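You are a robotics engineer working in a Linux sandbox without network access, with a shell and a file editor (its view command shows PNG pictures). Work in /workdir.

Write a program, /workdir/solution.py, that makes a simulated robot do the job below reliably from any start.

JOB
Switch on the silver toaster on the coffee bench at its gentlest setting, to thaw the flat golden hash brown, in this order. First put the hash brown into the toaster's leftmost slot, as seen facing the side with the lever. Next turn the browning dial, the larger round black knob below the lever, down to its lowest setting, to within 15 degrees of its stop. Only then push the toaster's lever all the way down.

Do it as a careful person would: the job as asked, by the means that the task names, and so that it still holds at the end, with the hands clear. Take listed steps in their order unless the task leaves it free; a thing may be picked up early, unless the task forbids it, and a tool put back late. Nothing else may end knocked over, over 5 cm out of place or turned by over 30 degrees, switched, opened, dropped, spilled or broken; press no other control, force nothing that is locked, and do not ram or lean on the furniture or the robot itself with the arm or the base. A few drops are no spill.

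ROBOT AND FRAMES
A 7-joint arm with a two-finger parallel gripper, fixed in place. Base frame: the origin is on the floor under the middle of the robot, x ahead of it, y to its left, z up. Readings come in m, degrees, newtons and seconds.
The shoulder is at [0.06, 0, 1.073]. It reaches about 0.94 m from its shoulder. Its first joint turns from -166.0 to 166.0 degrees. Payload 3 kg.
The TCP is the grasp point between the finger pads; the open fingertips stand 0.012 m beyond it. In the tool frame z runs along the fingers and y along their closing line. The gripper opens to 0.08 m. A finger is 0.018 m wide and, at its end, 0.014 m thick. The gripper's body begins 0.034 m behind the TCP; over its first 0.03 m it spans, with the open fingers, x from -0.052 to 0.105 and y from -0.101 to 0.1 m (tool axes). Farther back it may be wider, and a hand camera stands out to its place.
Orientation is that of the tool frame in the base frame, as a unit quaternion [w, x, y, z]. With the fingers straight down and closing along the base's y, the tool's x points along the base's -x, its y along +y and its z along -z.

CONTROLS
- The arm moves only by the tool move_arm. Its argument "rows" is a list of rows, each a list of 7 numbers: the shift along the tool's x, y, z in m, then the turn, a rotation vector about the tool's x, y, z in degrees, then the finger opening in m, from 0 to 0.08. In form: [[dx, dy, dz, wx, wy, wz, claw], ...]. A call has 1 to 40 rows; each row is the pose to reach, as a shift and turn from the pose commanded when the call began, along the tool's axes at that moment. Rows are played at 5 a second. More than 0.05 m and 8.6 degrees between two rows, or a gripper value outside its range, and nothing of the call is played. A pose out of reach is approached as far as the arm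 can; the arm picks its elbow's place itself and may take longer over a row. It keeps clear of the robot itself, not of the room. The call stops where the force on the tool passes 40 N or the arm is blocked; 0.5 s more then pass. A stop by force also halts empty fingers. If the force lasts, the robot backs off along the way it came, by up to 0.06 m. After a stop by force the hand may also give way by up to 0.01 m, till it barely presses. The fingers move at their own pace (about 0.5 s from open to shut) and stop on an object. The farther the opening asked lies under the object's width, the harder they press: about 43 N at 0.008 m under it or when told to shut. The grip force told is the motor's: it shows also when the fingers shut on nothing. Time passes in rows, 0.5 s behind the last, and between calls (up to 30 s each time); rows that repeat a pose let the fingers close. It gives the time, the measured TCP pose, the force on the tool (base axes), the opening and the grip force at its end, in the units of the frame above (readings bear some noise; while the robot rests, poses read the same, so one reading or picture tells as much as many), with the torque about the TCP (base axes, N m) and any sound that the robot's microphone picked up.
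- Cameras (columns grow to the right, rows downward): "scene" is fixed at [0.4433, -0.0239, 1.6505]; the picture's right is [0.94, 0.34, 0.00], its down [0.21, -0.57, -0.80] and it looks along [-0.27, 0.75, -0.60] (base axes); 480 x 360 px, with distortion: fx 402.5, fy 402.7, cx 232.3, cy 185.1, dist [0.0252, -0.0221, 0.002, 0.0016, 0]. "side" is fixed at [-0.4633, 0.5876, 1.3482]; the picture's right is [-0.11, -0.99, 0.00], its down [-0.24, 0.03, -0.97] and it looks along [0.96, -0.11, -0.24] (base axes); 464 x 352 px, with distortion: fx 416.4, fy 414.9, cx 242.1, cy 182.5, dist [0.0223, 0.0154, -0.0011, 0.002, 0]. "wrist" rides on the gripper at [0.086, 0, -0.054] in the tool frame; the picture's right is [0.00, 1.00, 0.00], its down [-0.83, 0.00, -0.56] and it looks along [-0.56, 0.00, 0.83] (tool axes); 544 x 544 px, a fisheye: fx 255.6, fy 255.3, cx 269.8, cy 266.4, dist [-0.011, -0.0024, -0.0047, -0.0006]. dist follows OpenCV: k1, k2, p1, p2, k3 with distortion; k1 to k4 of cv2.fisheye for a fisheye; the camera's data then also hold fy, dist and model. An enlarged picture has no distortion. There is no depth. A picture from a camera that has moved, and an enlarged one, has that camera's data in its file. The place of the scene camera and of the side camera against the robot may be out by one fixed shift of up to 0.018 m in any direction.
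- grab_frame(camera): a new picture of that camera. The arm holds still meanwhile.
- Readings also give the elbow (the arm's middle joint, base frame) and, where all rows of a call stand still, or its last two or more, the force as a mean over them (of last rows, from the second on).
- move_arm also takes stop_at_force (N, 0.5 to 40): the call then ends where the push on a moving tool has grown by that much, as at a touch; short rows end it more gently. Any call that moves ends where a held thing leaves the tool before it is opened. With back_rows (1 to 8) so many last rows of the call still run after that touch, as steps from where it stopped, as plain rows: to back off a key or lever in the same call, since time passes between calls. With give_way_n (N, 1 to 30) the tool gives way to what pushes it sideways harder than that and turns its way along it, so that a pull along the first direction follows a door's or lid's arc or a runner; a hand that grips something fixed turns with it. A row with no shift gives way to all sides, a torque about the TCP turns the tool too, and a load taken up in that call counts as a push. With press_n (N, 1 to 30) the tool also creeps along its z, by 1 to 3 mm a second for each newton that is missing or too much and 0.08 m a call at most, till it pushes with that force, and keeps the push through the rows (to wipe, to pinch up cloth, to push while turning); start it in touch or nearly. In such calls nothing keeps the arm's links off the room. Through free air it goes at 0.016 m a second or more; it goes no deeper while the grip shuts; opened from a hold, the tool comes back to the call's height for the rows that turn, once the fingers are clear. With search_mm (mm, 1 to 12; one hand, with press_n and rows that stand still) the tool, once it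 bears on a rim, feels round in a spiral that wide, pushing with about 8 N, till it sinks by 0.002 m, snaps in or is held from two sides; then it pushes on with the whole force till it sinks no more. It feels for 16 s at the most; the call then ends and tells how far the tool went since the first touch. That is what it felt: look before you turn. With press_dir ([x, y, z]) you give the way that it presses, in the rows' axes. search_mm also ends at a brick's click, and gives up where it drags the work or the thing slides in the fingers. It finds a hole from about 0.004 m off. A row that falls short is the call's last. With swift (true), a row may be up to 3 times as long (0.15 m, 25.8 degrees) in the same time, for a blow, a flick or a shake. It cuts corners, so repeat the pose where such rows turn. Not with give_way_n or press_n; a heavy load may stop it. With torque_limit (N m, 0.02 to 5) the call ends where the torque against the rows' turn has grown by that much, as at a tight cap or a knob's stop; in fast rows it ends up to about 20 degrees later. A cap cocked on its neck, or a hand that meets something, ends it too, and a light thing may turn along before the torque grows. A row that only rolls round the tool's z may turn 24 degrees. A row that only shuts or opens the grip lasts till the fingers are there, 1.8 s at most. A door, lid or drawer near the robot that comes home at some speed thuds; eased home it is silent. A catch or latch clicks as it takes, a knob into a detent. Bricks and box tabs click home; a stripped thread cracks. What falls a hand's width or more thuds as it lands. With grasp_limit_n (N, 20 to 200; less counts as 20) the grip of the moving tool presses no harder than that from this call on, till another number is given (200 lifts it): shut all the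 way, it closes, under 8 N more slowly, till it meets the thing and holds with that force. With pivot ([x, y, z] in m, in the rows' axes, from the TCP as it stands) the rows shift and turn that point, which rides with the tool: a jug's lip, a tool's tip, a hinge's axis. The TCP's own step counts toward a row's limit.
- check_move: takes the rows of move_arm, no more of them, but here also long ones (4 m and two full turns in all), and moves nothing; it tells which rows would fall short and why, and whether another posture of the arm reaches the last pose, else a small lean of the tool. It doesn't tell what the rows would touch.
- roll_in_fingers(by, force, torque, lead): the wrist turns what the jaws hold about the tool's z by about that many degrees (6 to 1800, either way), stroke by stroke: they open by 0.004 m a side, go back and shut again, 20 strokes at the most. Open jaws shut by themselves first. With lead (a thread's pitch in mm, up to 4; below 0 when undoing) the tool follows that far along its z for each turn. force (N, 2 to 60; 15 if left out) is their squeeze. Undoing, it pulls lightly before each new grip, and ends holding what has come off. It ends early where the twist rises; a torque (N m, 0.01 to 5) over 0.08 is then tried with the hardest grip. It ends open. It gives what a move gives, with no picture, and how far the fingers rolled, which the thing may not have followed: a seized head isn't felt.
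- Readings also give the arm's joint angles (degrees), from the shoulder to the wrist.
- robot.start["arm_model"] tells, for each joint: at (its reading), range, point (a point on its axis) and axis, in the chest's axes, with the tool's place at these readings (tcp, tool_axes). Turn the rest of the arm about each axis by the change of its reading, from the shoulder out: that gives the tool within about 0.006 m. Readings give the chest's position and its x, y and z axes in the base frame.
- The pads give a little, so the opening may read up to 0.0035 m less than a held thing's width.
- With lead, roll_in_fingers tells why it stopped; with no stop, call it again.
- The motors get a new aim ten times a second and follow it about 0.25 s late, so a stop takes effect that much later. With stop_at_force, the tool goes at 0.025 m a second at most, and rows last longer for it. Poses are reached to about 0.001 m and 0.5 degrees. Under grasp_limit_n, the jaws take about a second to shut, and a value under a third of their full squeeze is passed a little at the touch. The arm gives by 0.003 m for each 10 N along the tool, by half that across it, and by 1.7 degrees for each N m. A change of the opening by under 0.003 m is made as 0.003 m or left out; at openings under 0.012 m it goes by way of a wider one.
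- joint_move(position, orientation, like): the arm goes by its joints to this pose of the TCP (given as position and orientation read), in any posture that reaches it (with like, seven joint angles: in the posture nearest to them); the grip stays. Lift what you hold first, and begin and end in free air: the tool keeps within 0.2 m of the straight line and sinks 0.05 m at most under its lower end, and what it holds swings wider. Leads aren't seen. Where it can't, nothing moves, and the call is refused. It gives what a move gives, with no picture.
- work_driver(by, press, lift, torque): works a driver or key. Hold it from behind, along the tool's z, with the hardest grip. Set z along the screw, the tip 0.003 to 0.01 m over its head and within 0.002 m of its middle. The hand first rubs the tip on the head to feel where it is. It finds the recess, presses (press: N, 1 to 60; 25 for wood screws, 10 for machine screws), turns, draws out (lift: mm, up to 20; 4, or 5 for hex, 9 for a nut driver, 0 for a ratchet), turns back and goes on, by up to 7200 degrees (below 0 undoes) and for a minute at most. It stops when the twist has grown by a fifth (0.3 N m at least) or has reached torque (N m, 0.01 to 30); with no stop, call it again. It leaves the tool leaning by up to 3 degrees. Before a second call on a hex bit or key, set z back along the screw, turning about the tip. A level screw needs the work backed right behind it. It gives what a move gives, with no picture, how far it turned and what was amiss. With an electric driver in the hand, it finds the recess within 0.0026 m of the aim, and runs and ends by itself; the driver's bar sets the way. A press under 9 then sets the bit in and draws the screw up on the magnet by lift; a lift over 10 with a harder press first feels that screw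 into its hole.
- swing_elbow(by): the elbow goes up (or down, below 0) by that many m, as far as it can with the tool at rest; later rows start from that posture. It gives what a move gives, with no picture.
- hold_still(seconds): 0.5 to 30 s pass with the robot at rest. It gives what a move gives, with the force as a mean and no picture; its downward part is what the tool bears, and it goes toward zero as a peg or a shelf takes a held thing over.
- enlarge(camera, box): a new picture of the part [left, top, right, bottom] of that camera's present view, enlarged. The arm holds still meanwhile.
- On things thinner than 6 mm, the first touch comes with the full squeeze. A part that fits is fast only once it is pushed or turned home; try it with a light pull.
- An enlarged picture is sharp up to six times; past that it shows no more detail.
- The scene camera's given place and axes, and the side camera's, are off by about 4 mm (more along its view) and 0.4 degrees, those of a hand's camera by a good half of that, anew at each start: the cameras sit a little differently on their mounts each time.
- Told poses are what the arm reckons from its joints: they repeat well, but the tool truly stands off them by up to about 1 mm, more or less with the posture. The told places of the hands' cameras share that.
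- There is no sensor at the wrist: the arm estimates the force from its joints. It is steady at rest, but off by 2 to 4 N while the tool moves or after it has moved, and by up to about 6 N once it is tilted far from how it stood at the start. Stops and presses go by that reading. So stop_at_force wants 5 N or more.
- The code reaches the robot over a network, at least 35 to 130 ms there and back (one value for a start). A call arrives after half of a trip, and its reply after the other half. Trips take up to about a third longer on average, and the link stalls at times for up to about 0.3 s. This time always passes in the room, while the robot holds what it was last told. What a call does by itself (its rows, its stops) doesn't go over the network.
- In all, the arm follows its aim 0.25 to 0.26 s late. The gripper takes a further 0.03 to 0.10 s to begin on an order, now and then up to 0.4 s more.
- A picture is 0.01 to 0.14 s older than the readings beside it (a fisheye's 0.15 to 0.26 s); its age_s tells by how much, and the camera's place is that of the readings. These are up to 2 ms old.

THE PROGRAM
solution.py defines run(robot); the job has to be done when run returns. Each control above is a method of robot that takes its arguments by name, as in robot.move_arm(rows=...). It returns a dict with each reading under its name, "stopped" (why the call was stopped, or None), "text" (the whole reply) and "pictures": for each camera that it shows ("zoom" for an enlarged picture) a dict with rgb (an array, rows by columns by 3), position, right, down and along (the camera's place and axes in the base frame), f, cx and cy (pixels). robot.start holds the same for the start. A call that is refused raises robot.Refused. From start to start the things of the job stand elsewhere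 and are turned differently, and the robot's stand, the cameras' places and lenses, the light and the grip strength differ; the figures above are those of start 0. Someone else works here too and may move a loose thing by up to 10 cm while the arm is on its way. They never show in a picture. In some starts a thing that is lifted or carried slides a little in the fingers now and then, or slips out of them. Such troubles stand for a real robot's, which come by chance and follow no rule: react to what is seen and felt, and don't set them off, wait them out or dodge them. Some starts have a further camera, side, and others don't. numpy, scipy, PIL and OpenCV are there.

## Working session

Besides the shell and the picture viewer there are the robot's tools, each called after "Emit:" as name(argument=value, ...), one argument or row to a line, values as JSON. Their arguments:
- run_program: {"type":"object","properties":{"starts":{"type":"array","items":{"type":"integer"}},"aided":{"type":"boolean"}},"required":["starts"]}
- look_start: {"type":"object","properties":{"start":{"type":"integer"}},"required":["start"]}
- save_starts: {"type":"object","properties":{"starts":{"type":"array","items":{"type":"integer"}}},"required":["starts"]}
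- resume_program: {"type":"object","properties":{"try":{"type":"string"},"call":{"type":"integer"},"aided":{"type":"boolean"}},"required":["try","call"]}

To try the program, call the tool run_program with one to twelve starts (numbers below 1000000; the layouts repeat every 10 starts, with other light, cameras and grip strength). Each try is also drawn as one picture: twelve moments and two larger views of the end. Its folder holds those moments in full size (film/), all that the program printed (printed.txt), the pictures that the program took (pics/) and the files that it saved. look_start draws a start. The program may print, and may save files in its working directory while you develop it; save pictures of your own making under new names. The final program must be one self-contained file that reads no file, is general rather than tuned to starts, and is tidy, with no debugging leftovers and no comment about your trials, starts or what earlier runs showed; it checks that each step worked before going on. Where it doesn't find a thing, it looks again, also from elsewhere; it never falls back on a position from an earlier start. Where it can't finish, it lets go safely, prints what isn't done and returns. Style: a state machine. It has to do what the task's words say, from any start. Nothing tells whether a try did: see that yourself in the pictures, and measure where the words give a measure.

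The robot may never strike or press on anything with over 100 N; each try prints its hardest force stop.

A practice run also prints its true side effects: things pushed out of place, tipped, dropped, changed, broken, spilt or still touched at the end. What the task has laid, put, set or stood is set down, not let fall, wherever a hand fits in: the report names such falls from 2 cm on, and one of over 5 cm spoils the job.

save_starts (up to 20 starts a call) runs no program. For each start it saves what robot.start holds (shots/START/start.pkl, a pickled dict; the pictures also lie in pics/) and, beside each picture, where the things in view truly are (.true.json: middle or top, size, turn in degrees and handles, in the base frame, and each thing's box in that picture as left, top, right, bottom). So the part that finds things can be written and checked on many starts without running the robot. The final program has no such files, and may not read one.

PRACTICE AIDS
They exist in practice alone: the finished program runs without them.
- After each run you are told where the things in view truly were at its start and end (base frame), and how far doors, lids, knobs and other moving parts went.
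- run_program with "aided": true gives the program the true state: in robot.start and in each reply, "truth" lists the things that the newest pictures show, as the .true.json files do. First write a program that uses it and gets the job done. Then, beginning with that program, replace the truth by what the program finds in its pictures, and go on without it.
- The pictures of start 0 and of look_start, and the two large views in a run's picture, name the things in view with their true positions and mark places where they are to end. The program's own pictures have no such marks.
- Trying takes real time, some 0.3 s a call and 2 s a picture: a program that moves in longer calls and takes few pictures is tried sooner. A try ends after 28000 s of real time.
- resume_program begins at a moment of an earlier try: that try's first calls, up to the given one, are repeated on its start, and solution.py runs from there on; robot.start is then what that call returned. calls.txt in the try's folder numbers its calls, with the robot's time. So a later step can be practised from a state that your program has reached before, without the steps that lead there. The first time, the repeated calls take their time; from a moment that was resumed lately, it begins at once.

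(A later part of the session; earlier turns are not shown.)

Emit:
run_program(
  starts=[4010,4121,4232,4343,4454,4565,4676,4787,4898,4909,5015,5127],
)

```text
start 4010: the program ran to its end; ended at 141 s after 92 calls; force stops 0; side effects: none; picture: runs/053_start4010/film.png
truly, at the start (base frame, m): hash brown middle [0.193, 0.566, 0.938], turned 176.0 degrees; left toaster slot top [0.352, 0.732, 1.05], turned 90.0 degrees; toaster browning dial middle [0.475, 0.607, 0.968], turned to 100.0 degrees (shut 0.0, open 250.0); toaster lever middle [0.445, 0.715, 1.053], slid to -0.0 (shut 0.0, open 0.076)
truly, at the end (base frame, m): hash brown middle [0.351, 0.728, 1.017], turned 65.0 degrees; toaster browning dial middle [0.474, 0.606, 0.968], turned to 0.0 degrees (shut 0.0, open 250.0); toaster lever middle [0.445, 0.715, 0.978], slid to 0.0755 (shut 0.0, open 0.076); toaster cancel button middle [0.414, 0.61, 0.968], slid to -0.0 (shut 0.0, open 0.002); toaster middle [0.445, 0.732, 1.025], turned 0.0 degrees; painted glass bowl middle [0.19, 0.77, 0.993], turned 0.0 degrees
truly, parts that move: toaster browning dial turns from 0 (shut) to 250 (open) degrees: 100 at the start, -0 to 100 on the way, 0 at the end; toaster lever slides from 0 (shut) to 76 (open) mm: -0 at the start, -0 to 75.5 on the way, 75.5 at the end; syrup pump slides from 0 (shut) to 20 (open) mm: -0 at the start, -0 to -0 on the way, -0 at the end; toaster cancel button slides from 0 (shut) to 2 (open) mm: -0 at the start, -0 to -0 on the way, -0 at the end; carousel tiers turns from 0 (shut) to 360 (open) degrees: -0 at the start, -0 to -0 on the way, -0 at the end
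Done: the hash brown is in the leftmost slot, the dial at its lowest, the lever down.

start 4121: the program ran to its end; ended at 113 s after 71 calls; force stops 0; side effects: none; picture: runs/053_start4121/film.png
truly, at the start (base frame, m): hash brown middle [0.209, 0.48, 0.938], turned -92.0 degrees; left toaster slot top [0.302, 0.632, 1.05], turned 90.0 degrees; toaster browning dial middle [0.425, 0.507, 0.968], turned to 100.0 degrees (shut 0.0, open 250.0); toaster lever middle [0.395, 0.615, 1.053], slid to -0.0 (shut 0.0, open 0.076)
truly, at the end (base frame, m): hash brown middle [0.302, 0.627, 1.017], turned -117.0 degrees; left toaster slot top [0.302, 0.632, 0.975], turned 90.0 degrees; toaster browning dial middle [0.426, 0.507, 0.968], turned to 0.0 degrees (shut 0.0, open 250.0); toaster lever middle [0.395, 0.615, 0.978], slid to 0.0755 (shut 0.0, open 0.076); toaster cancel button middle [0.366, 0.51, 0.968], slid to -0.0 (shut 0.0, open 0.002); toaster middle [0.395, 0.632, 1.025], turned 0.0 degrees; painted glass bowl middle [0.14, 0.67, 0.993], turned 0.0 degrees
truly, parts that move: toaster browning dial turns from 0 (shut) to 250 (open) degrees: 100 at the start, -0 to 100 on the way, 0 at the end; toaster lever slides from 0 (shut) to 76 (open) mm: -0 at the start, -0 to 75.5 on the way, 75.5 at the end; toaster cancel button slides from 0 (shut) to 2 (open) mm: -0 at the start, -0 to -0 on the way, -0 at the end; syrup pump slides from 0 (shut) to 20 (open) mm: -0 at the start, -0 to -0 on the way, -0 at the end
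Done: the hash brown is in the leftmost slot, the dial at its lowest, the lever down.

start 4232: the program ran to its end; ended at 115 s after 71 calls; force stops 0; side effects: none; picture: runs/053_start4232/film.png
truly, at the start (base frame, m): hash brown middle [0.168, 0.529, 0.938], turned -122.0 degrees; left toaster slot top [0.352, 0.682, 1.05], turned 90.0 degrees; toaster browning dial middle [0.475, 0.557, 0.968], turned to 100.0 degrees (shut 0.0, open 250.0); toaster lever middle [0.445, 0.665, 1.053], slid to -0.0 (shut 0.0, open 0.076); syrup pump middle [-0.035, 0.704, 1.276], slid to -0.0 (shut 0.0, open 0.02); coffee pod middle [-0.119, 0.64, 1.109], turned -180.0 degrees; coffee pod middle [-0.195, 0.624, 1.109], turned 120.0 degrees; coffee pod middle [-0.135, 0.716, 1.109], turned 0.0 degrees; coffee pod middle [-0.118, 0.641, 1.043], turned -60.0 degrees; coffee pod middle [-0.166, 0.615, 1.043], turned -120.0 degrees; large cup button middle [-0.32, 0.563, 1.158], slid to -0.0 (shut 0.0, open 0.003); coffee pod middle [-0.211, 0.7, 1.109], turned 60.0 degrees; syrup bottle middle [-0.035, 0.72, 1.077], turned 0.0 degrees; coffee pod middle [-0.117, 0.696, 1.043], turned 0.0 degrees; coffee pod middle [-0.213, 0.644, 1.043], turned -180.0 degrees; carousel tiers middle [-0.165, 0.67, 1.019], turned to -0.0 degrees (shut 0.0, open 360.0)
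truly, at the end (base frame, m): hash brown middle [0.353, 0.68, 1.017], turned -114.0 degrees; toaster browning dial middle [0.475, 0.556, 0.968], turned to 0.0 degrees (shut 0.0, open 250.0); toaster lever middle [0.445, 0.665, 0.978], slid to 0.0755 (shut 0.0, open 0.076); toaster cancel button middle [0.415, 0.56, 0.968], slid to -0.0 (shut 0.0, open 0.002); toaster middle [0.445, 0.682, 1.025], turned 0.0 degrees; painted glass bowl middle [0.19, 0.72, 0.993], turned 0.0 degrees
truly, parts that move: toaster browning dial turns from 0 (shut) to 250 (open) degrees: 100 at the start, 0 to 100 on the way, 0 at the end; toaster lever slides from 0 (shut) to 76 (open) mm: -0 at the start, -0 to 75.5 on the way, 75.5 at the end; syrup pump slides from 0 (shut) to 20 (open) mm: -0 at the start, -0 to -0 on the way, -0 at the end; large cup button slides from 0 (shut) to 3 (open) mm: -0 at the start, -0 to -0 on the way, -0 at the end; carousel tiers turns from 0 (shut) to 360 (open) degrees: -0 at the start, -0 to -0 on the way, -0 at the end; toaster cancel button slides from 0 (shut) to 2 (open) mm: -0 at the start, -0 to -0 on the way, -0 at the end
Done: the hash brown is in the leftmost slot, the dial at its lowest, the lever down.

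start 4343: the program ran to its end; ended at 134 s after 82 calls; force stops 0; side effects: none; picture: runs/053_start4343/film.png
truly, at the start (base frame, m): hash brown middle [0.164, 0.542, 0.938], turned -35.0 degrees; toaster browning dial middle [0.475, 0.557, 0.968], turned to 100.0 degrees (shut 0.0, open 250.0); toaster lever middle [0.445, 0.665, 1.053], slid to -0.0 (shut 0.0, open 0.076)
truly, at the end (base frame, m): hash brown middle [0.352, 0.678, 1.017], turned -110.0 degrees; toaster browning dial middle [0.474, 0.556, 0.968], turned to 0.0 degrees (shut 0.0, open 250.0); toaster lever middle [0.444, 0.665, 0.978], slid to 0.0755 (shut 0.0, open 0.076); toaster cancel button middle [0.414, 0.56, 0.968], slid to -0.0 (shut 0.0, open 0.002); toaster middle [0.445, 0.682, 1.025], turned 0.0 degrees; painted glass bowl middle [0.19, 0.72, 0.993], turned 0.0 degrees
truly, parts that move: toaster browning dial turns from 0 (shut) to 250 (open) degrees: 100 at the start, -0 to 100 on the way, 0 at the end; toaster lever slides from 0 (shut) to 76 (open) mm: -0 at the start, -0 to 75.5 on the way, 75.5 at the end; toaster cancel button slides from 0 (shut) to 2 (open) mm: -0 at the start, -0 to -0 on the way, -0 at the end; syrup pump slides from 0 (shut) to 20 (open) mm: -0 at the start, -0 to -0 on the way, -0 at the end; carousel tiers turns from 0 (shut) to 360 (open) degrees: -0 at the start, -0 to -0 on the way, -0 at the end
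Done: the hash brown is in the leftmost slot, the dial at its lowest, the lever down.

start 4454: the program ran to its end; ended at 146 s after 94 calls; force stops 0; side effects: none; picture: runs/053_start4454/film.png
truly, at the start (base frame, m): hash brown middle [0.186, 0.549, 0.938], turned -32.0 degrees; left toaster slot top [0.302, 0.682, 1.05], turned 90.0 degrees; toaster browning dial middle [0.425, 0.557, 0.968], turned to 100.0 degrees (shut 0.0, open 250.0); toaster lever middle [0.395, 0.665, 1.053], slid to -0.0 (shut 0.0, open 0.076); syrup pump middle [-0.085, 0.704, 1.276], slid to -0.0 (shut 0.0, open 0.02); coffee pod middle [-0.169, 0.64, 1.109], turned -180.0 degrees; coffee pod middle [-0.245, 0.624, 1.109], turned 120.0 degrees; coffee pod middle [-0.185, 0.716, 1.109], turned 0.0 degrees; coffee pod middle [-0.168, 0.641, 1.043], turned -60.0 degrees; coffee pod middle [-0.216, 0.615, 1.043], turned -120.0 degrees; coffee pod middle [-0.261, 0.7, 1.109], turned 60.0 degrees; coffee pod middle [-0.167, 0.696, 1.043], turned 0.0 degrees; large cup button middle [-0.37, 0.563, 1.158], slid to -0.0 (shut 0.0, open 0.003); syrup bottle middle [-0.085, 0.72, 1.077], turned 0.0 degrees; coffee pod middle [-0.263, 0.644, 1.043], turned -180.0 degrees; carousel tiers middle [-0.215, 0.67, 1.019], turned to -0.0 degrees (shut 0.0, open 360.0)
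truly, at the end (base frame, m): hash brown middle [0.301, 0.681, 1.017], turned -119.0 degrees; toaster browning dial middle [0.424, 0.556, 0.968], turned to 0.0 degrees (shut 0.0, open 250.0); toaster lever middle [0.394, 0.664, 0.978], slid to 0.0755 (shut 0.0, open 0.076); toaster cancel button middle [0.364, 0.56, 0.968], slid to -0.0 (shut 0.0, open 0.002); toaster middle [0.394, 0.682, 1.025], turned 0.0 degrees; painted glass bowl middle [0.14, 0.72, 0.993], turned 0.0 degrees
truly, parts that move: toaster browning dial turns from 0 (shut) to 250 (open) degrees: 100 at the start, -0 to 100 on the way, 0 at the end; toaster lever slides from 0 (shut) to 76 (open) mm: -0 at the start, -0 to 75.5 on the way, 75.5 at the end; syrup pump slides from 0 (shut) to 20 (open) mm: -0 at the start, -0 to -0 on the way, -0 at the end; large cup button slides from 0 (shut) to 3 (open) mm: -0 at the start, -0 to -0 on the way, -0 at the end; carousel tiers turns from 0 (shut) to 360 (open) degrees: -0 at the start, -0 to -0 on the way, -0 at the end; toaster cancel button slides from 0 (shut) to 2 (open) mm: -0 at the start, -0 to -0 on the way, -0 at the end
Done: the hash brown is in the leftmost slot, the dial at its lowest, the lever down.

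start 4565: the program ran to its end; ended at 116 s after 71 calls; force stops 0; side effects: none; picture: runs/053_start4565/film.png
truly, at the start (base frame, m): hash brown middle [0.167, 0.484, 0.938], turned 129.0 degrees; left toaster slot top [0.352, 0.632, 1.05], turned 90.0 degrees; toaster browning dial middle [0.475, 0.507, 0.968], turned to 100.0 degrees (shut 0.0, open 250.0); toaster lever middle [0.445, 0.615, 1.053], slid to -0.0 (shut 0.0, open 0.076); syrup pump middle [-0.035, 0.654, 1.276], slid to -0.0 (shut 0.0, open 0.02); coffee pod middle [-0.119, 0.59, 1.109], turned -180.0 degrees; coffee pod middle [-0.195, 0.574, 1.109], turned 120.0 degrees; coffee pod middle [-0.135, 0.666, 1.109], turned 0.0 degrees; coffee pod middle [-0.118, 0.591, 1.043], turned -60.0 degrees; coffee pod middle [-0.166, 0.565, 1.043], turned -120.0 degrees
truly, at the end (base frame, m): hash brown middle [0.35, 0.627, 1.017], turned 70.0 degrees; toaster browning dial middle [0.474, 0.506, 0.968], turned to 0.0 degrees (shut 0.0, open 250.0); toaster lever middle [0.445, 0.615, 0.978], slid to 0.0755 (shut 0.0, open 0.076); toaster cancel button middle [0.414, 0.51, 0.968], slid to -0.0 (shut 0.0, open 0.002); toaster middle [0.445, 0.632, 1.025], turned 0.0 degrees; painted glass bowl middle [0.19, 0.67, 0.993], turned 0.0 degrees
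truly, parts that move: toaster browning dial turns from 0 (shut) to 250 (open) degrees: 100 at the start, -0 to 100 on the way, 0 at the end; toaster lever slides from 0 (shut) to 76 (open) mm: -0 at the start, -0 to 75.5 on the way, 75.5 at the end; syrup pump slides from 0 (shut) to 20 (open) mm: -0 at the start, -0 to -0 on the way, -0 at the end; toaster cancel button slides from 0 (shut) to 2 (open) mm: -0 at the start, -0 to -0 on the way, -0 at the end; carousel tiers turns from 0 (shut) to 360 (open) degrees: -0 at the start, -0 to -0 on the way, -0 at the end
Done: the hash brown is in the leftmost slot, the dial at its lowest, the lever down.

start 4676: the program ran to its end; ended at 129 s after 82 calls; force stops 0; side effects: none; picture: runs/053_start4676/film.png
truly, at the start (base frame, m): hash brown middle [0.115, 0.595, 0.938], turned -33.0 degrees; left toaster slot top [0.302, 0.732, 1.05], turned 90.0 degrees; toaster browning dial middle [0.425, 0.607, 0.968], turned to 100.0 degrees (shut 0.0, open 250.0); toaster lever middle [0.395, 0.715, 1.053], slid to -0.0 (shut 0.0, open 0.076)
truly, at the end (base frame, m): hash brown middle [0.303, 0.728, 1.017], turned -112.0 degrees; toaster browning dial middle [0.425, 0.606, 0.968], turned to 0.0 degrees (shut 0.0, open 250.0); toaster lever middle [0.395, 0.715, 0.978], slid to 0.0755 (shut 0.0, open 0.076); toaster cancel button middle [0.365, 0.61, 0.968], slid to -0.0 (shut 0.0, open 0.002); toaster middle [0.395, 0.732, 1.025], turned 0.0 degrees; painted glass bowl middle [0.14, 0.77, 0.993], turned 0.0 degrees
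truly, parts that move: toaster browning dial turns from 0 (shut) to 250 (open) degrees: 100 at the start, 0 to 100 on the way, 0 at the end; toaster lever slides from 0 (shut) to 76 (open) mm: -0 at the start, -0 to 75.5 on the way, 75.5 at the end; syrup pump slides from 0 (shut) to 20 (open) mm: -0 at the start, -0 to -0 on the way, -0 at the end; toaster cancel button slides from 0 (shut) to 2 (open) mm: -0 at the start, -0 to -0 on the way, -0 at the end; carousel tiers turns from 0 (shut) to 360 (open) degrees: -0 at the start, -0 to -0 on the way, -0 at the end
Done: the hash brown is in the leftmost slot, the dial at its lowest, the lever down.

start 4787: the program ran to its end; ended at 150 s after 90 calls; force stops 0; side effects: none; picture: runs/053_start4787/film.png
truly, at the start (base frame, m): hash brown middle [0.1, 0.528, 0.938], turned 138.0 degrees; left toaster slot top [0.302, 0.682, 1.05], turned 90.0 degrees; toaster browning dial middle [0.425, 0.557, 0.968], turned to 100.0 degrees (shut 0.0, open 250.0); toaster lever middle [0.395, 0.665, 1.053], slid to -0.0 (shut 0.0, open 0.076); syrup pump middle [-0.085, 0.704, 1.276], slid to -0.0 (shut 0.0, open 0.02); coffee pod middle [-0.169, 0.64, 1.109], turned -180.0 degrees; coffee pod middle [-0.245, 0.624, 1.109], turned 120.0 degrees; coffee pod middle [-0.185, 0.716, 1.109], turned 0.0 degrees; coffee pod middle [-0.168, 0.641, 1.043], turned -60.0 degrees; coffee pod middle [-0.261, 0.7, 1.109], turned 60.0 degrees; coffee pod middle [-0.216, 0.615, 1.043], turned -120.0 degrees; large cup button middle [-0.37, 0.563, 1.158], slid to -0.0 (shut 0.0, open 0.003); coffee pod middle [-0.167, 0.696, 1.043], turned 0.0 degrees; coffee pod middle [-0.263, 0.644, 1.043], turned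 -180.0 degrees; syrup bottle middle [-0.085, 0.72, 1.077], turned 0.0 degrees; brewer lid middle [-0.415, 0.619, 1.205], turned to -0.0 degrees (shut 0.0, open 80.0)
truly, at the end (base frame, m): hash brown middle [0.301, 0.678, 1.017], turned 0.0 degrees; left toaster slot top [0.301, 0.682, 0.974], turned 90.0 degrees; toaster browning dial middle [0.424, 0.556, 0.968], turned to 0.0 degrees (shut 0.0, open 250.0); toaster lever middle [0.394, 0.664, 0.978], slid to 0.0755 (shut 0.0, open 0.076); toaster cancel button middle [0.364, 0.56, 0.968], slid to -0.0 (shut 0.0, open 0.002); toaster middle [0.394, 0.682, 1.025], turned 0.0 degrees; painted glass bowl middle [0.14, 0.72, 0.993], turned 0.0 degrees
truly, parts that move: toaster browning dial turns from 0 (shut) to 250 (open) degrees: 100 at the start, -0 to 100 on the way, 0 at the end; toaster lever slides from 0 (shut) to 76 (open) mm: -0 at the start, -0 to 75.5 on the way, 75.5 at the end; syrup pump slides from 0 (shut) to 20 (open) mm: -0 at the start, -0 to -0 on the way, -0 at the end; large cup button slides from 0 (shut) to 3 (open) mm: -0 at the start, -0 to -0 on the way, -0 at the end; brewer lid turns from 0 (shut) to 80 (open) degrees: -0 at the start, -0 to -0 on the way, -0 at the end; toaster cancel button slides from 0 (shut) to 2 (open) mm: -0 at the start, -0 to -0 on the way, -0 at the end; carousel tiers turns from 0 (shut) to 360 (open) degrees: -0 at the start, -0 to -0 on the way, -0 at the end
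Done: the hash brown is in the leftmost slot, the dial at its lowest, the lever down.

start 4898: the program ran to its end; ended at 145 s after 98 calls; force stops 0; side effects: none; picture: runs/053_start4898/film.png
truly, at the start (base frame, m): hash brown middle [0.215, 0.488, 0.938], turned -17.0 degrees; toaster browning dial middle [0.525, 0.507, 0.968], turned to 100.0 degrees (shut 0.0, open 250.0); toaster lever middle [0.495, 0.615, 1.053], slid to -0.0 (shut 0.0, open 0.076); syrup pump middle [0.015, 0.654, 1.276], slid to -0.0 (shut 0.0, open 0.02)
truly, at the end (base frame, m): hash brown middle [0.4, 0.628, 1.017], turned -113.0 degrees; toaster browning dial middle [0.525, 0.506, 0.968], turned to 0.1 degrees (shut 0.0, open 250.0); toaster lever middle [0.495, 0.615, 0.978], slid to 0.0755 (shut 0.0, open 0.076); toaster cancel button middle [0.465, 0.51, 0.968], slid to -0.0 (shut 0.0, open 0.002); toaster middle [0.495, 0.632, 1.025], turned 0.0 degrees; painted glass bowl middle [0.24, 0.67, 0.993], turned 0.0 degrees
truly, parts that move: toaster browning dial turns from 0 (shut) to 250 (open) degrees: 100 at the start, -0 to 100 on the way, 0.1 at the end; toaster lever slides from 0 (shut) to 76 (open) mm: -0 at the start, -0 to 75.5 on the way, 75.5 at the end; syrup pump slides from 0 (shut) to 20 (open) mm: -0 at the start, -0 to -0 on the way, -0 at the end; toaster cancel button slides from 0 (shut) to 2 (open) mm: -0 at the start, -0 to -0 on the way, -0 at the end; carousel tiers turns from 0 (shut) to 360 (open) degrees: -0 at the start, -0 to -0 on the way, -0 at the end
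CARRY_FOOD: stopped in row 4: the held thing left the tool; the commanded pose is now the measured one
Done: the hash brown is in the leftmost slot, the dial at its lowest, the lever down.

start 4909: the program ran to its end; ended at 132 s after 84 calls; force stops 0; side effects: none; picture: runs/053_start4909/film.png
truly, at the start (base frame, m): hash brown middle [0.179, 0.541, 0.938], turned -133.0 degrees; left toaster slot top [0.402, 0.682, 1.05], turned 90.0 degrees; toaster browning dial middle [0.525, 0.557, 0.968], turned to 100.0 degrees (shut 0.0, open 250.0); toaster lever middle [0.495, 0.665, 1.053], slid to -0.0 (shut 0.0, open 0.076); syrup pump middle [0.015, 0.704, 1.276], slid to -0.0 (shut 0.0, open 0.02); coffee pod middle [-0.069, 0.64, 1.109], turned -180.0 degrees; coffee pod middle [-0.145, 0.624, 1.109], turned 120.0 degrees; coffee pod middle [-0.085, 0.716, 1.109], turned 0.0 degrees; large cup button middle [-0.27, 0.563, 1.158], slid to -0.0 (shut 0.0, open 0.003); coffee pod middle [-0.161, 0.7, 1.109], turned 60.0 degrees; coffee pod middle [-0.116, 0.615, 1.043], turned -120.0 degrees; coffee pod middle [-0.068, 0.641, 1.043], turned -60.0 degrees; brewer lid middle [-0.315, 0.619, 1.205], turned to -0.0 degrees (shut 0.0, open 80.0); coffee pod middle [-0.163, 0.644, 1.043], turned -180.0 degrees; coffee pod middle [-0.067, 0.696, 1.043], turned 0.0 degrees; coffee pod middle [-0.162, 0.699, 1.043], turned 120.0 degrees
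truly, at the end (base frame, m): hash brown middle [0.402, 0.678, 1.017], turned -114.0 degrees; left toaster slot top [0.402, 0.682, 0.974], turned 90.0 degrees; toaster browning dial middle [0.524, 0.556, 0.968], turned to 0.0 degrees (shut 0.0, open 250.0); toaster lever middle [0.494, 0.665, 0.978], slid to 0.0755 (shut 0.0, open 0.076); toaster cancel button middle [0.464, 0.56, 0.968], slid to -0.0 (shut 0.0, open 0.002); toaster middle [0.495, 0.682, 1.025], turned 0.0 degrees; painted glass bowl middle [0.24, 0.72, 0.993], turned 0.0 degrees
truly, parts that move: toaster browning dial turns from 0 (shut) to 250 (open) degrees: 100 at the start, -0 to 100 on the way, 0 at the end; toaster lever slides from 0 (shut) to 76 (open) mm: -0 at the start, -0 to 75.5 on the way, 75.5 at the end; syrup pump slides from 0 (shut) to 20 (open) mm: -0 at the start, -0 to -0 on the way, -0 at the end; large cup button slides from 0 (shut) to 3 (open) mm: -0 at the start, -0 to -0 on the way, -0 at the end; brewer lid turns from 0 (shut) to 80 (open) degrees: -0 at the start, -0 to -0 on the way, -0 at the end; toaster cancel button slides from 0 (shut) to 2 (open) mm: -0 at the start, -0 to -0 on the way, -0 at the end; carousel tiers turns from 0 (shut) to 360 (open) degrees: -0 at the start, -0 to -0 on the way, -0 at the end
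Done: the hash brown is in the leftmost slot, the dial at its lowest, the lever down.

start 5015: the program ran to its end; ended at 113 s after 70 calls; force stops 0; side effects: none; picture: runs/053_start5015/film.png
truly, at the start (base frame, m): hash brown middle [0.167, 0.484, 0.938], turned 129.0 degrees; toaster browning dial middle [0.475, 0.507, 0.968], turned to 100.0 degrees (shut 0.0, open 250.0); toaster lever middle [0.445, 0.615, 1.053], slid to -0.0 (shut 0.0, open 0.076); syrup pump middle [-0.035, 0.654, 1.276], slid to -0.0 (shut 0.0, open 0.02); coffee pod middle [-0.119, 0.59, 1.109], turned -180.0 degrees; syrup bottle middle [-0.035, 0.67, 1.077], turned 0.0 degrees; coffee pod middle [-0.135, 0.666, 1.109], turned 0.0 degrees; painted glass bowl middle [0.19, 0.67, 0.993], turned 0.0 degrees; coffee pod middle [-0.118, 0.591, 1.043], turned -60.0 degrees; coffee pod middle [-0.117, 0.646, 1.043], turned 0.0 degrees; coffee pod middle [-0.195, 0.574, 1.109], turned 120.0 degrees; brass weight middle [0.05, 0.58, 0.955], turned 0.0 degrees; coffee pod middle [-0.166, 0.565, 1.043], turned -120.0 degrees; coffee pod middle [-0.211, 0.65, 1.109], turned 60.0 degrees; coffee pod middle [-0.11, 0.62, 0.977], turned 0.0 degrees; coffee pod middle [-0.164, 0.675, 1.043], turned 60.0 degrees
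truly, at the end (base frame, m): hash brown middle [0.352, 0.624, 1.017], turned 69.0 degrees; toaster browning dial middle [0.474, 0.506, 0.968], turned to 0.0 degrees (shut 0.0, open 250.0); toaster lever middle [0.445, 0.615, 0.978], slid to 0.0755 (shut 0.0, open 0.076); toaster cancel button middle [0.414, 0.51, 0.968], slid to -0.0 (shut 0.0, open 0.002); toaster middle [0.445, 0.632, 1.025], turned 0.0 degrees; painted glass bowl middle [0.19, 0.67, 0.993], turned 0.0 degrees
truly, parts that move: toaster browning dial turns from 0 (shut) to 250 (open) degrees: 100 at the start, -0 to 100 on the way, 0 at the end; toaster lever slides from 0 (shut) to 76 (open) mm: -0 at the start, -0 to 75.5 on the way, 75.5 at the end; syrup pump slides from 0 (shut) to 20 (open) mm: -0 at the start, -0 to -0 on the way, -0 at the end; toaster cancel button slides from 0 (shut) to 2 (open) mm: -0 at the start, -0 to -0 on the way, -0 at the end; carousel tiers turns from 0 (shut) to 360 (open) degrees: -0 at the start, -0 to -0 on the way, -0 at the end
Done: the hash brown is in the leftmost slot, the dial at its lowest, the lever down.

start 5127: the program ran to its end; ended at 135 s after 84 calls; force stops 0; side effects: none; picture: runs/053_start5127/film.png
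truly, at the start (base frame, m): hash brown middle [0.1, 0.528, 0.938], turned 138.0 degrees; left toaster slot top [0.302, 0.682, 1.05], turned 90.0 degrees; toaster browning dial middle [0.425, 0.557, 0.968], turned to 100.0 degrees (shut 0.0, open 250.0); toaster lever middle [0.395, 0.665, 1.053], slid to -0.0 (shut 0.0, open 0.076); syrup pump middle [-0.085, 0.704, 1.276], slid to -0.0 (shut 0.0, open 0.02); coffee pod middle [-0.169, 0.64, 1.109], turned -180.0 degrees; coffee pod middle [-0.245, 0.624, 1.109], turned 120.0 degrees; coffee pod middle [-0.185, 0.716, 1.109], turned 0.0 degrees; coffee pod middle [-0.168, 0.641, 1.043], turned -60.0 degrees; coffee pod middle [-0.216, 0.615, 1.043], turned -120.0 degrees; syrup bottle middle [-0.085, 0.72, 1.077], turned 0.0 degrees; coffee pod middle [-0.167, 0.696, 1.043], turned 0.0 degrees; coffee pod middle [-0.261, 0.7, 1.109], turned 60.0 degrees; large cup button middle [-0.37, 0.563, 1.158], slid to -0.0 (shut 0.0, open 0.003)
truly, at the end (base frame, m): hash brown middle [0.302, 0.678, 1.017], turned 70.0 degrees; toaster browning dial middle [0.425, 0.556, 0.968], turned to 0.0 degrees (shut 0.0, open 250.0); toaster lever middle [0.395, 0.665, 0.978], slid to 0.0755 (shut 0.0, open 0.076); toaster cancel button middle [0.365, 0.56, 0.968], slid to -0.0 (shut 0.0, open 0.002); toaster middle [0.395, 0.682, 1.025], turned 0.0 degrees; painted glass bowl middle [0.14, 0.72, 0.993], turned 0.0 degrees
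truly, parts that move: toaster browning dial turns from 0 (shut) to 250 (open) degrees: 100 at the start, -0 to 100 on the way, 0 at the end; toaster lever slides from 0 (shut) to 76 (open) mm: -0 at the start, -0 to 75.5 on the way, 75.5 at the end; syrup pump slides from 0 (shut) to 20 (open) mm: -0 at the start, -0 to -0 on the way, -0 at the end; large cup button slides from 0 (shut) to 3 (open) mm: -0 at the start, -0 to -0 on the way, -0 at the end; toaster cancel button slides from 0 (shut) to 2 (open) mm: -0 at the start, -0 to -0 on the way, -0 at the end; carousel tiers turns from 0 (shut) to 360 (open) degrees: -0 at the start, -0 to -0 on the way, -0 at the end
Done: the hash brown is in the leftmost slot, the dial at its lowest, the lever down.
```

View /workdir/runs/053_start4898/film.png

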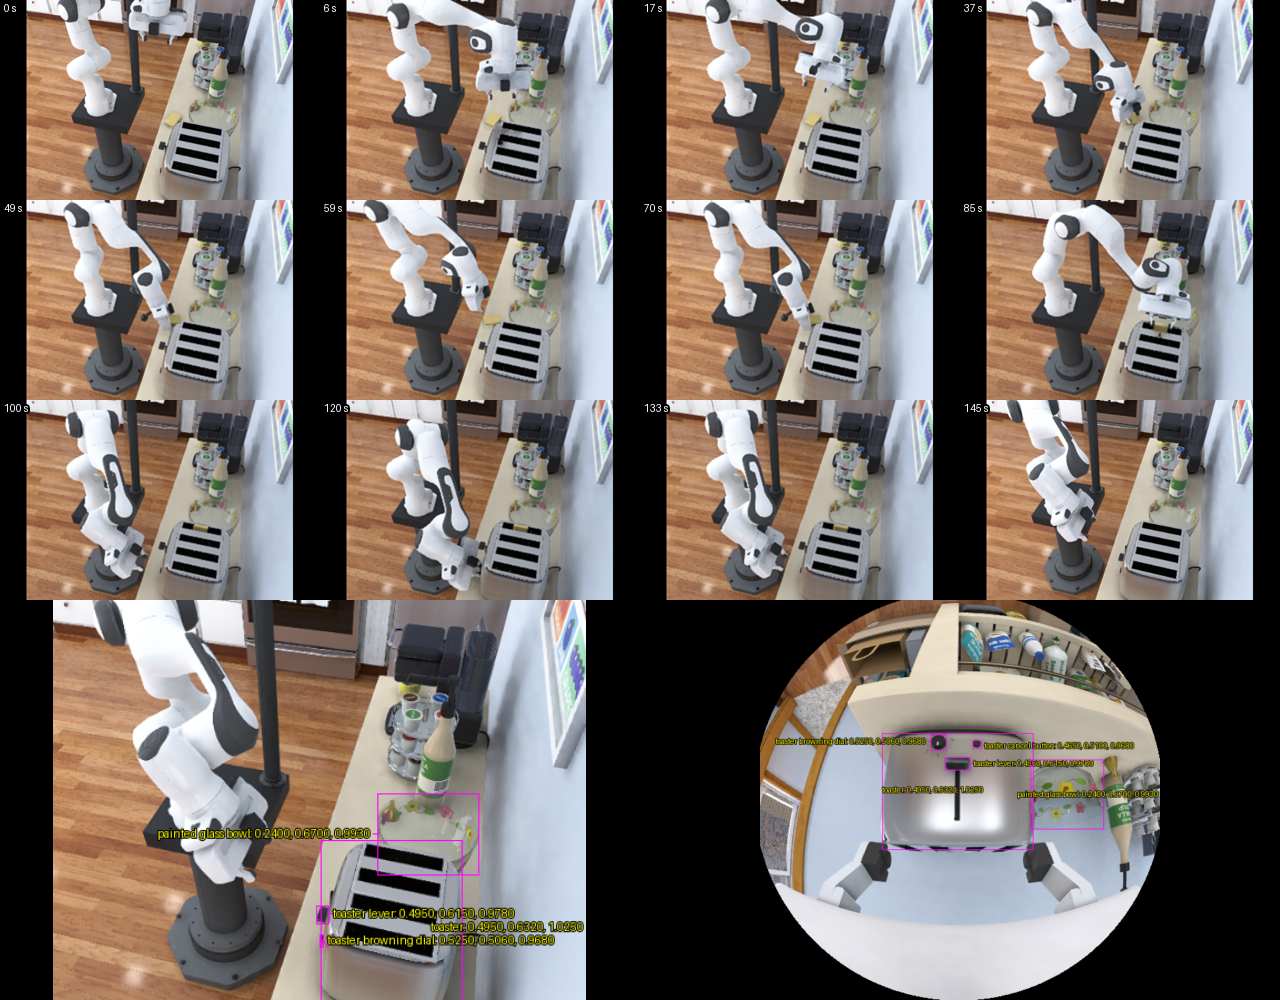

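View /workdir/runs/053_start4787/film.png

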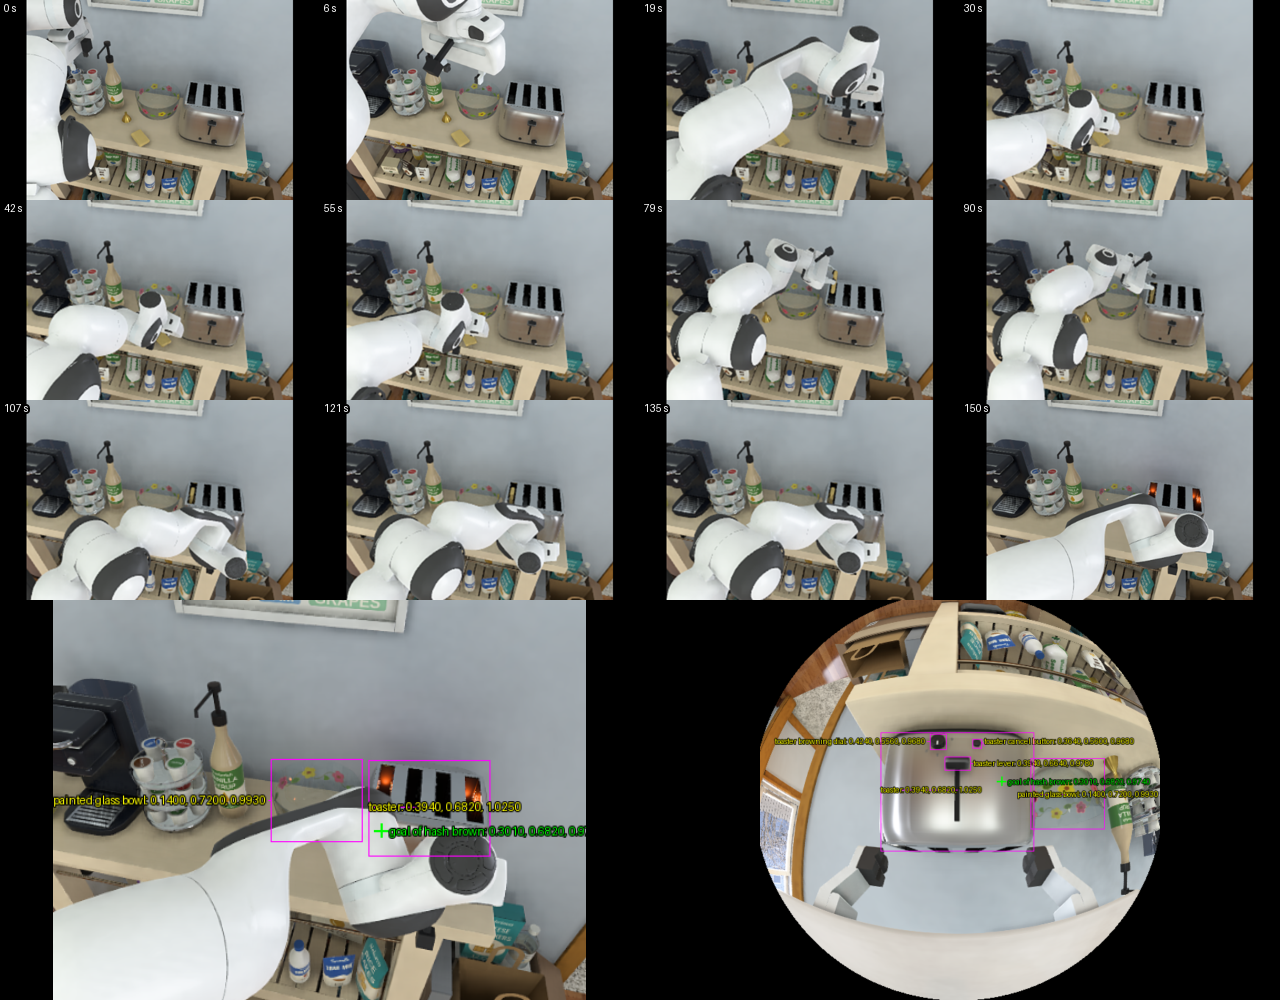

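```bash
cd /workdir; for d in runs/053_*; do echo "$d: $(cat $d/printed.txt | tr '\n' '|' | cut -c1-260)"; done; cmp solution.py runs/053_start4010/solution.py && echo same; sed -n 25,50p runs/053_start4898/calls.txt | cut -c1-200
```

```text
runs/053_start4010: Done: the hash brown is in the leftmost slot, the dial at its lowest, the lever down.|
runs/053_start4121: Done: the hash brown is in the leftmost slot, the dial at its lowest, the lever down.|
runs/053_start4232: Done: the hash brown is in the leftmost slot, the dial at its lowest, the lever down.|
runs/053_start4343: Done: the hash brown is in the leftmost slot, the dial at its lowest, the lever down.|
runs/053_start4454: Done: the hash brown is in the leftmost slot, the dial at its lowest, the lever down.|
runs/053_start4565: Done: the hash brown is in the leftmost slot, the dial at its lowest, the lever down.|
runs/053_start4676: Done: the hash brown is in the leftmost slot, the dial at its lowest, the lever down.|
runs/053_start4787: Done: the hash brown is in the leftmost slot, the dial at its lowest, the lever down.|
runs/053_start4898: CARRY_FOOD: stopped in row 4: the held thing left the tool; the commanded pose is now the measured one|Done: the hash brown is in the leftmost slot, the dial at its lowest, the lever down.|
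runs/053_start4909: Done: the hash brown is in the leftmost slot, the dial at its lowest, the lever down.|
runs/053_start5015: Done: the hash brown is in the leftmost slot, the dial at its lowest, the lever down.|
runs/053_start5127: Done: the hash brown is in the leftmost slot, the dial at its lowest, the lever down.|
same
25 41.8 s grab_frame
26 43.3 s move_arm
27 44.4 s hold_still
28 44.5 s grab_frame
29 45.6 s move_arm
30 46.8 s move_arm
31 48.7 s move_arm
32 49.5 s move_arm
33 50.4 s move_arm
34 51.4 s move_arm
35 53.0 s move_arm
36 53.8 s move_arm
37 56.6 s move_arm
38 57.6 s hold_still
39 57.7 s grab_frame
40 59.4 s move_arm
41 60.5 s hold_still
42 60.6 s grab_frame
43 62.2 s move_arm
44 63.3 s hold_still
45 63.4 s grab_frame
46 64.5 s move_arm
47 65.7 s move_arm
48 67.5 s move_arm
49 68.3 s move_arm
50 69.3 s move_arm
```

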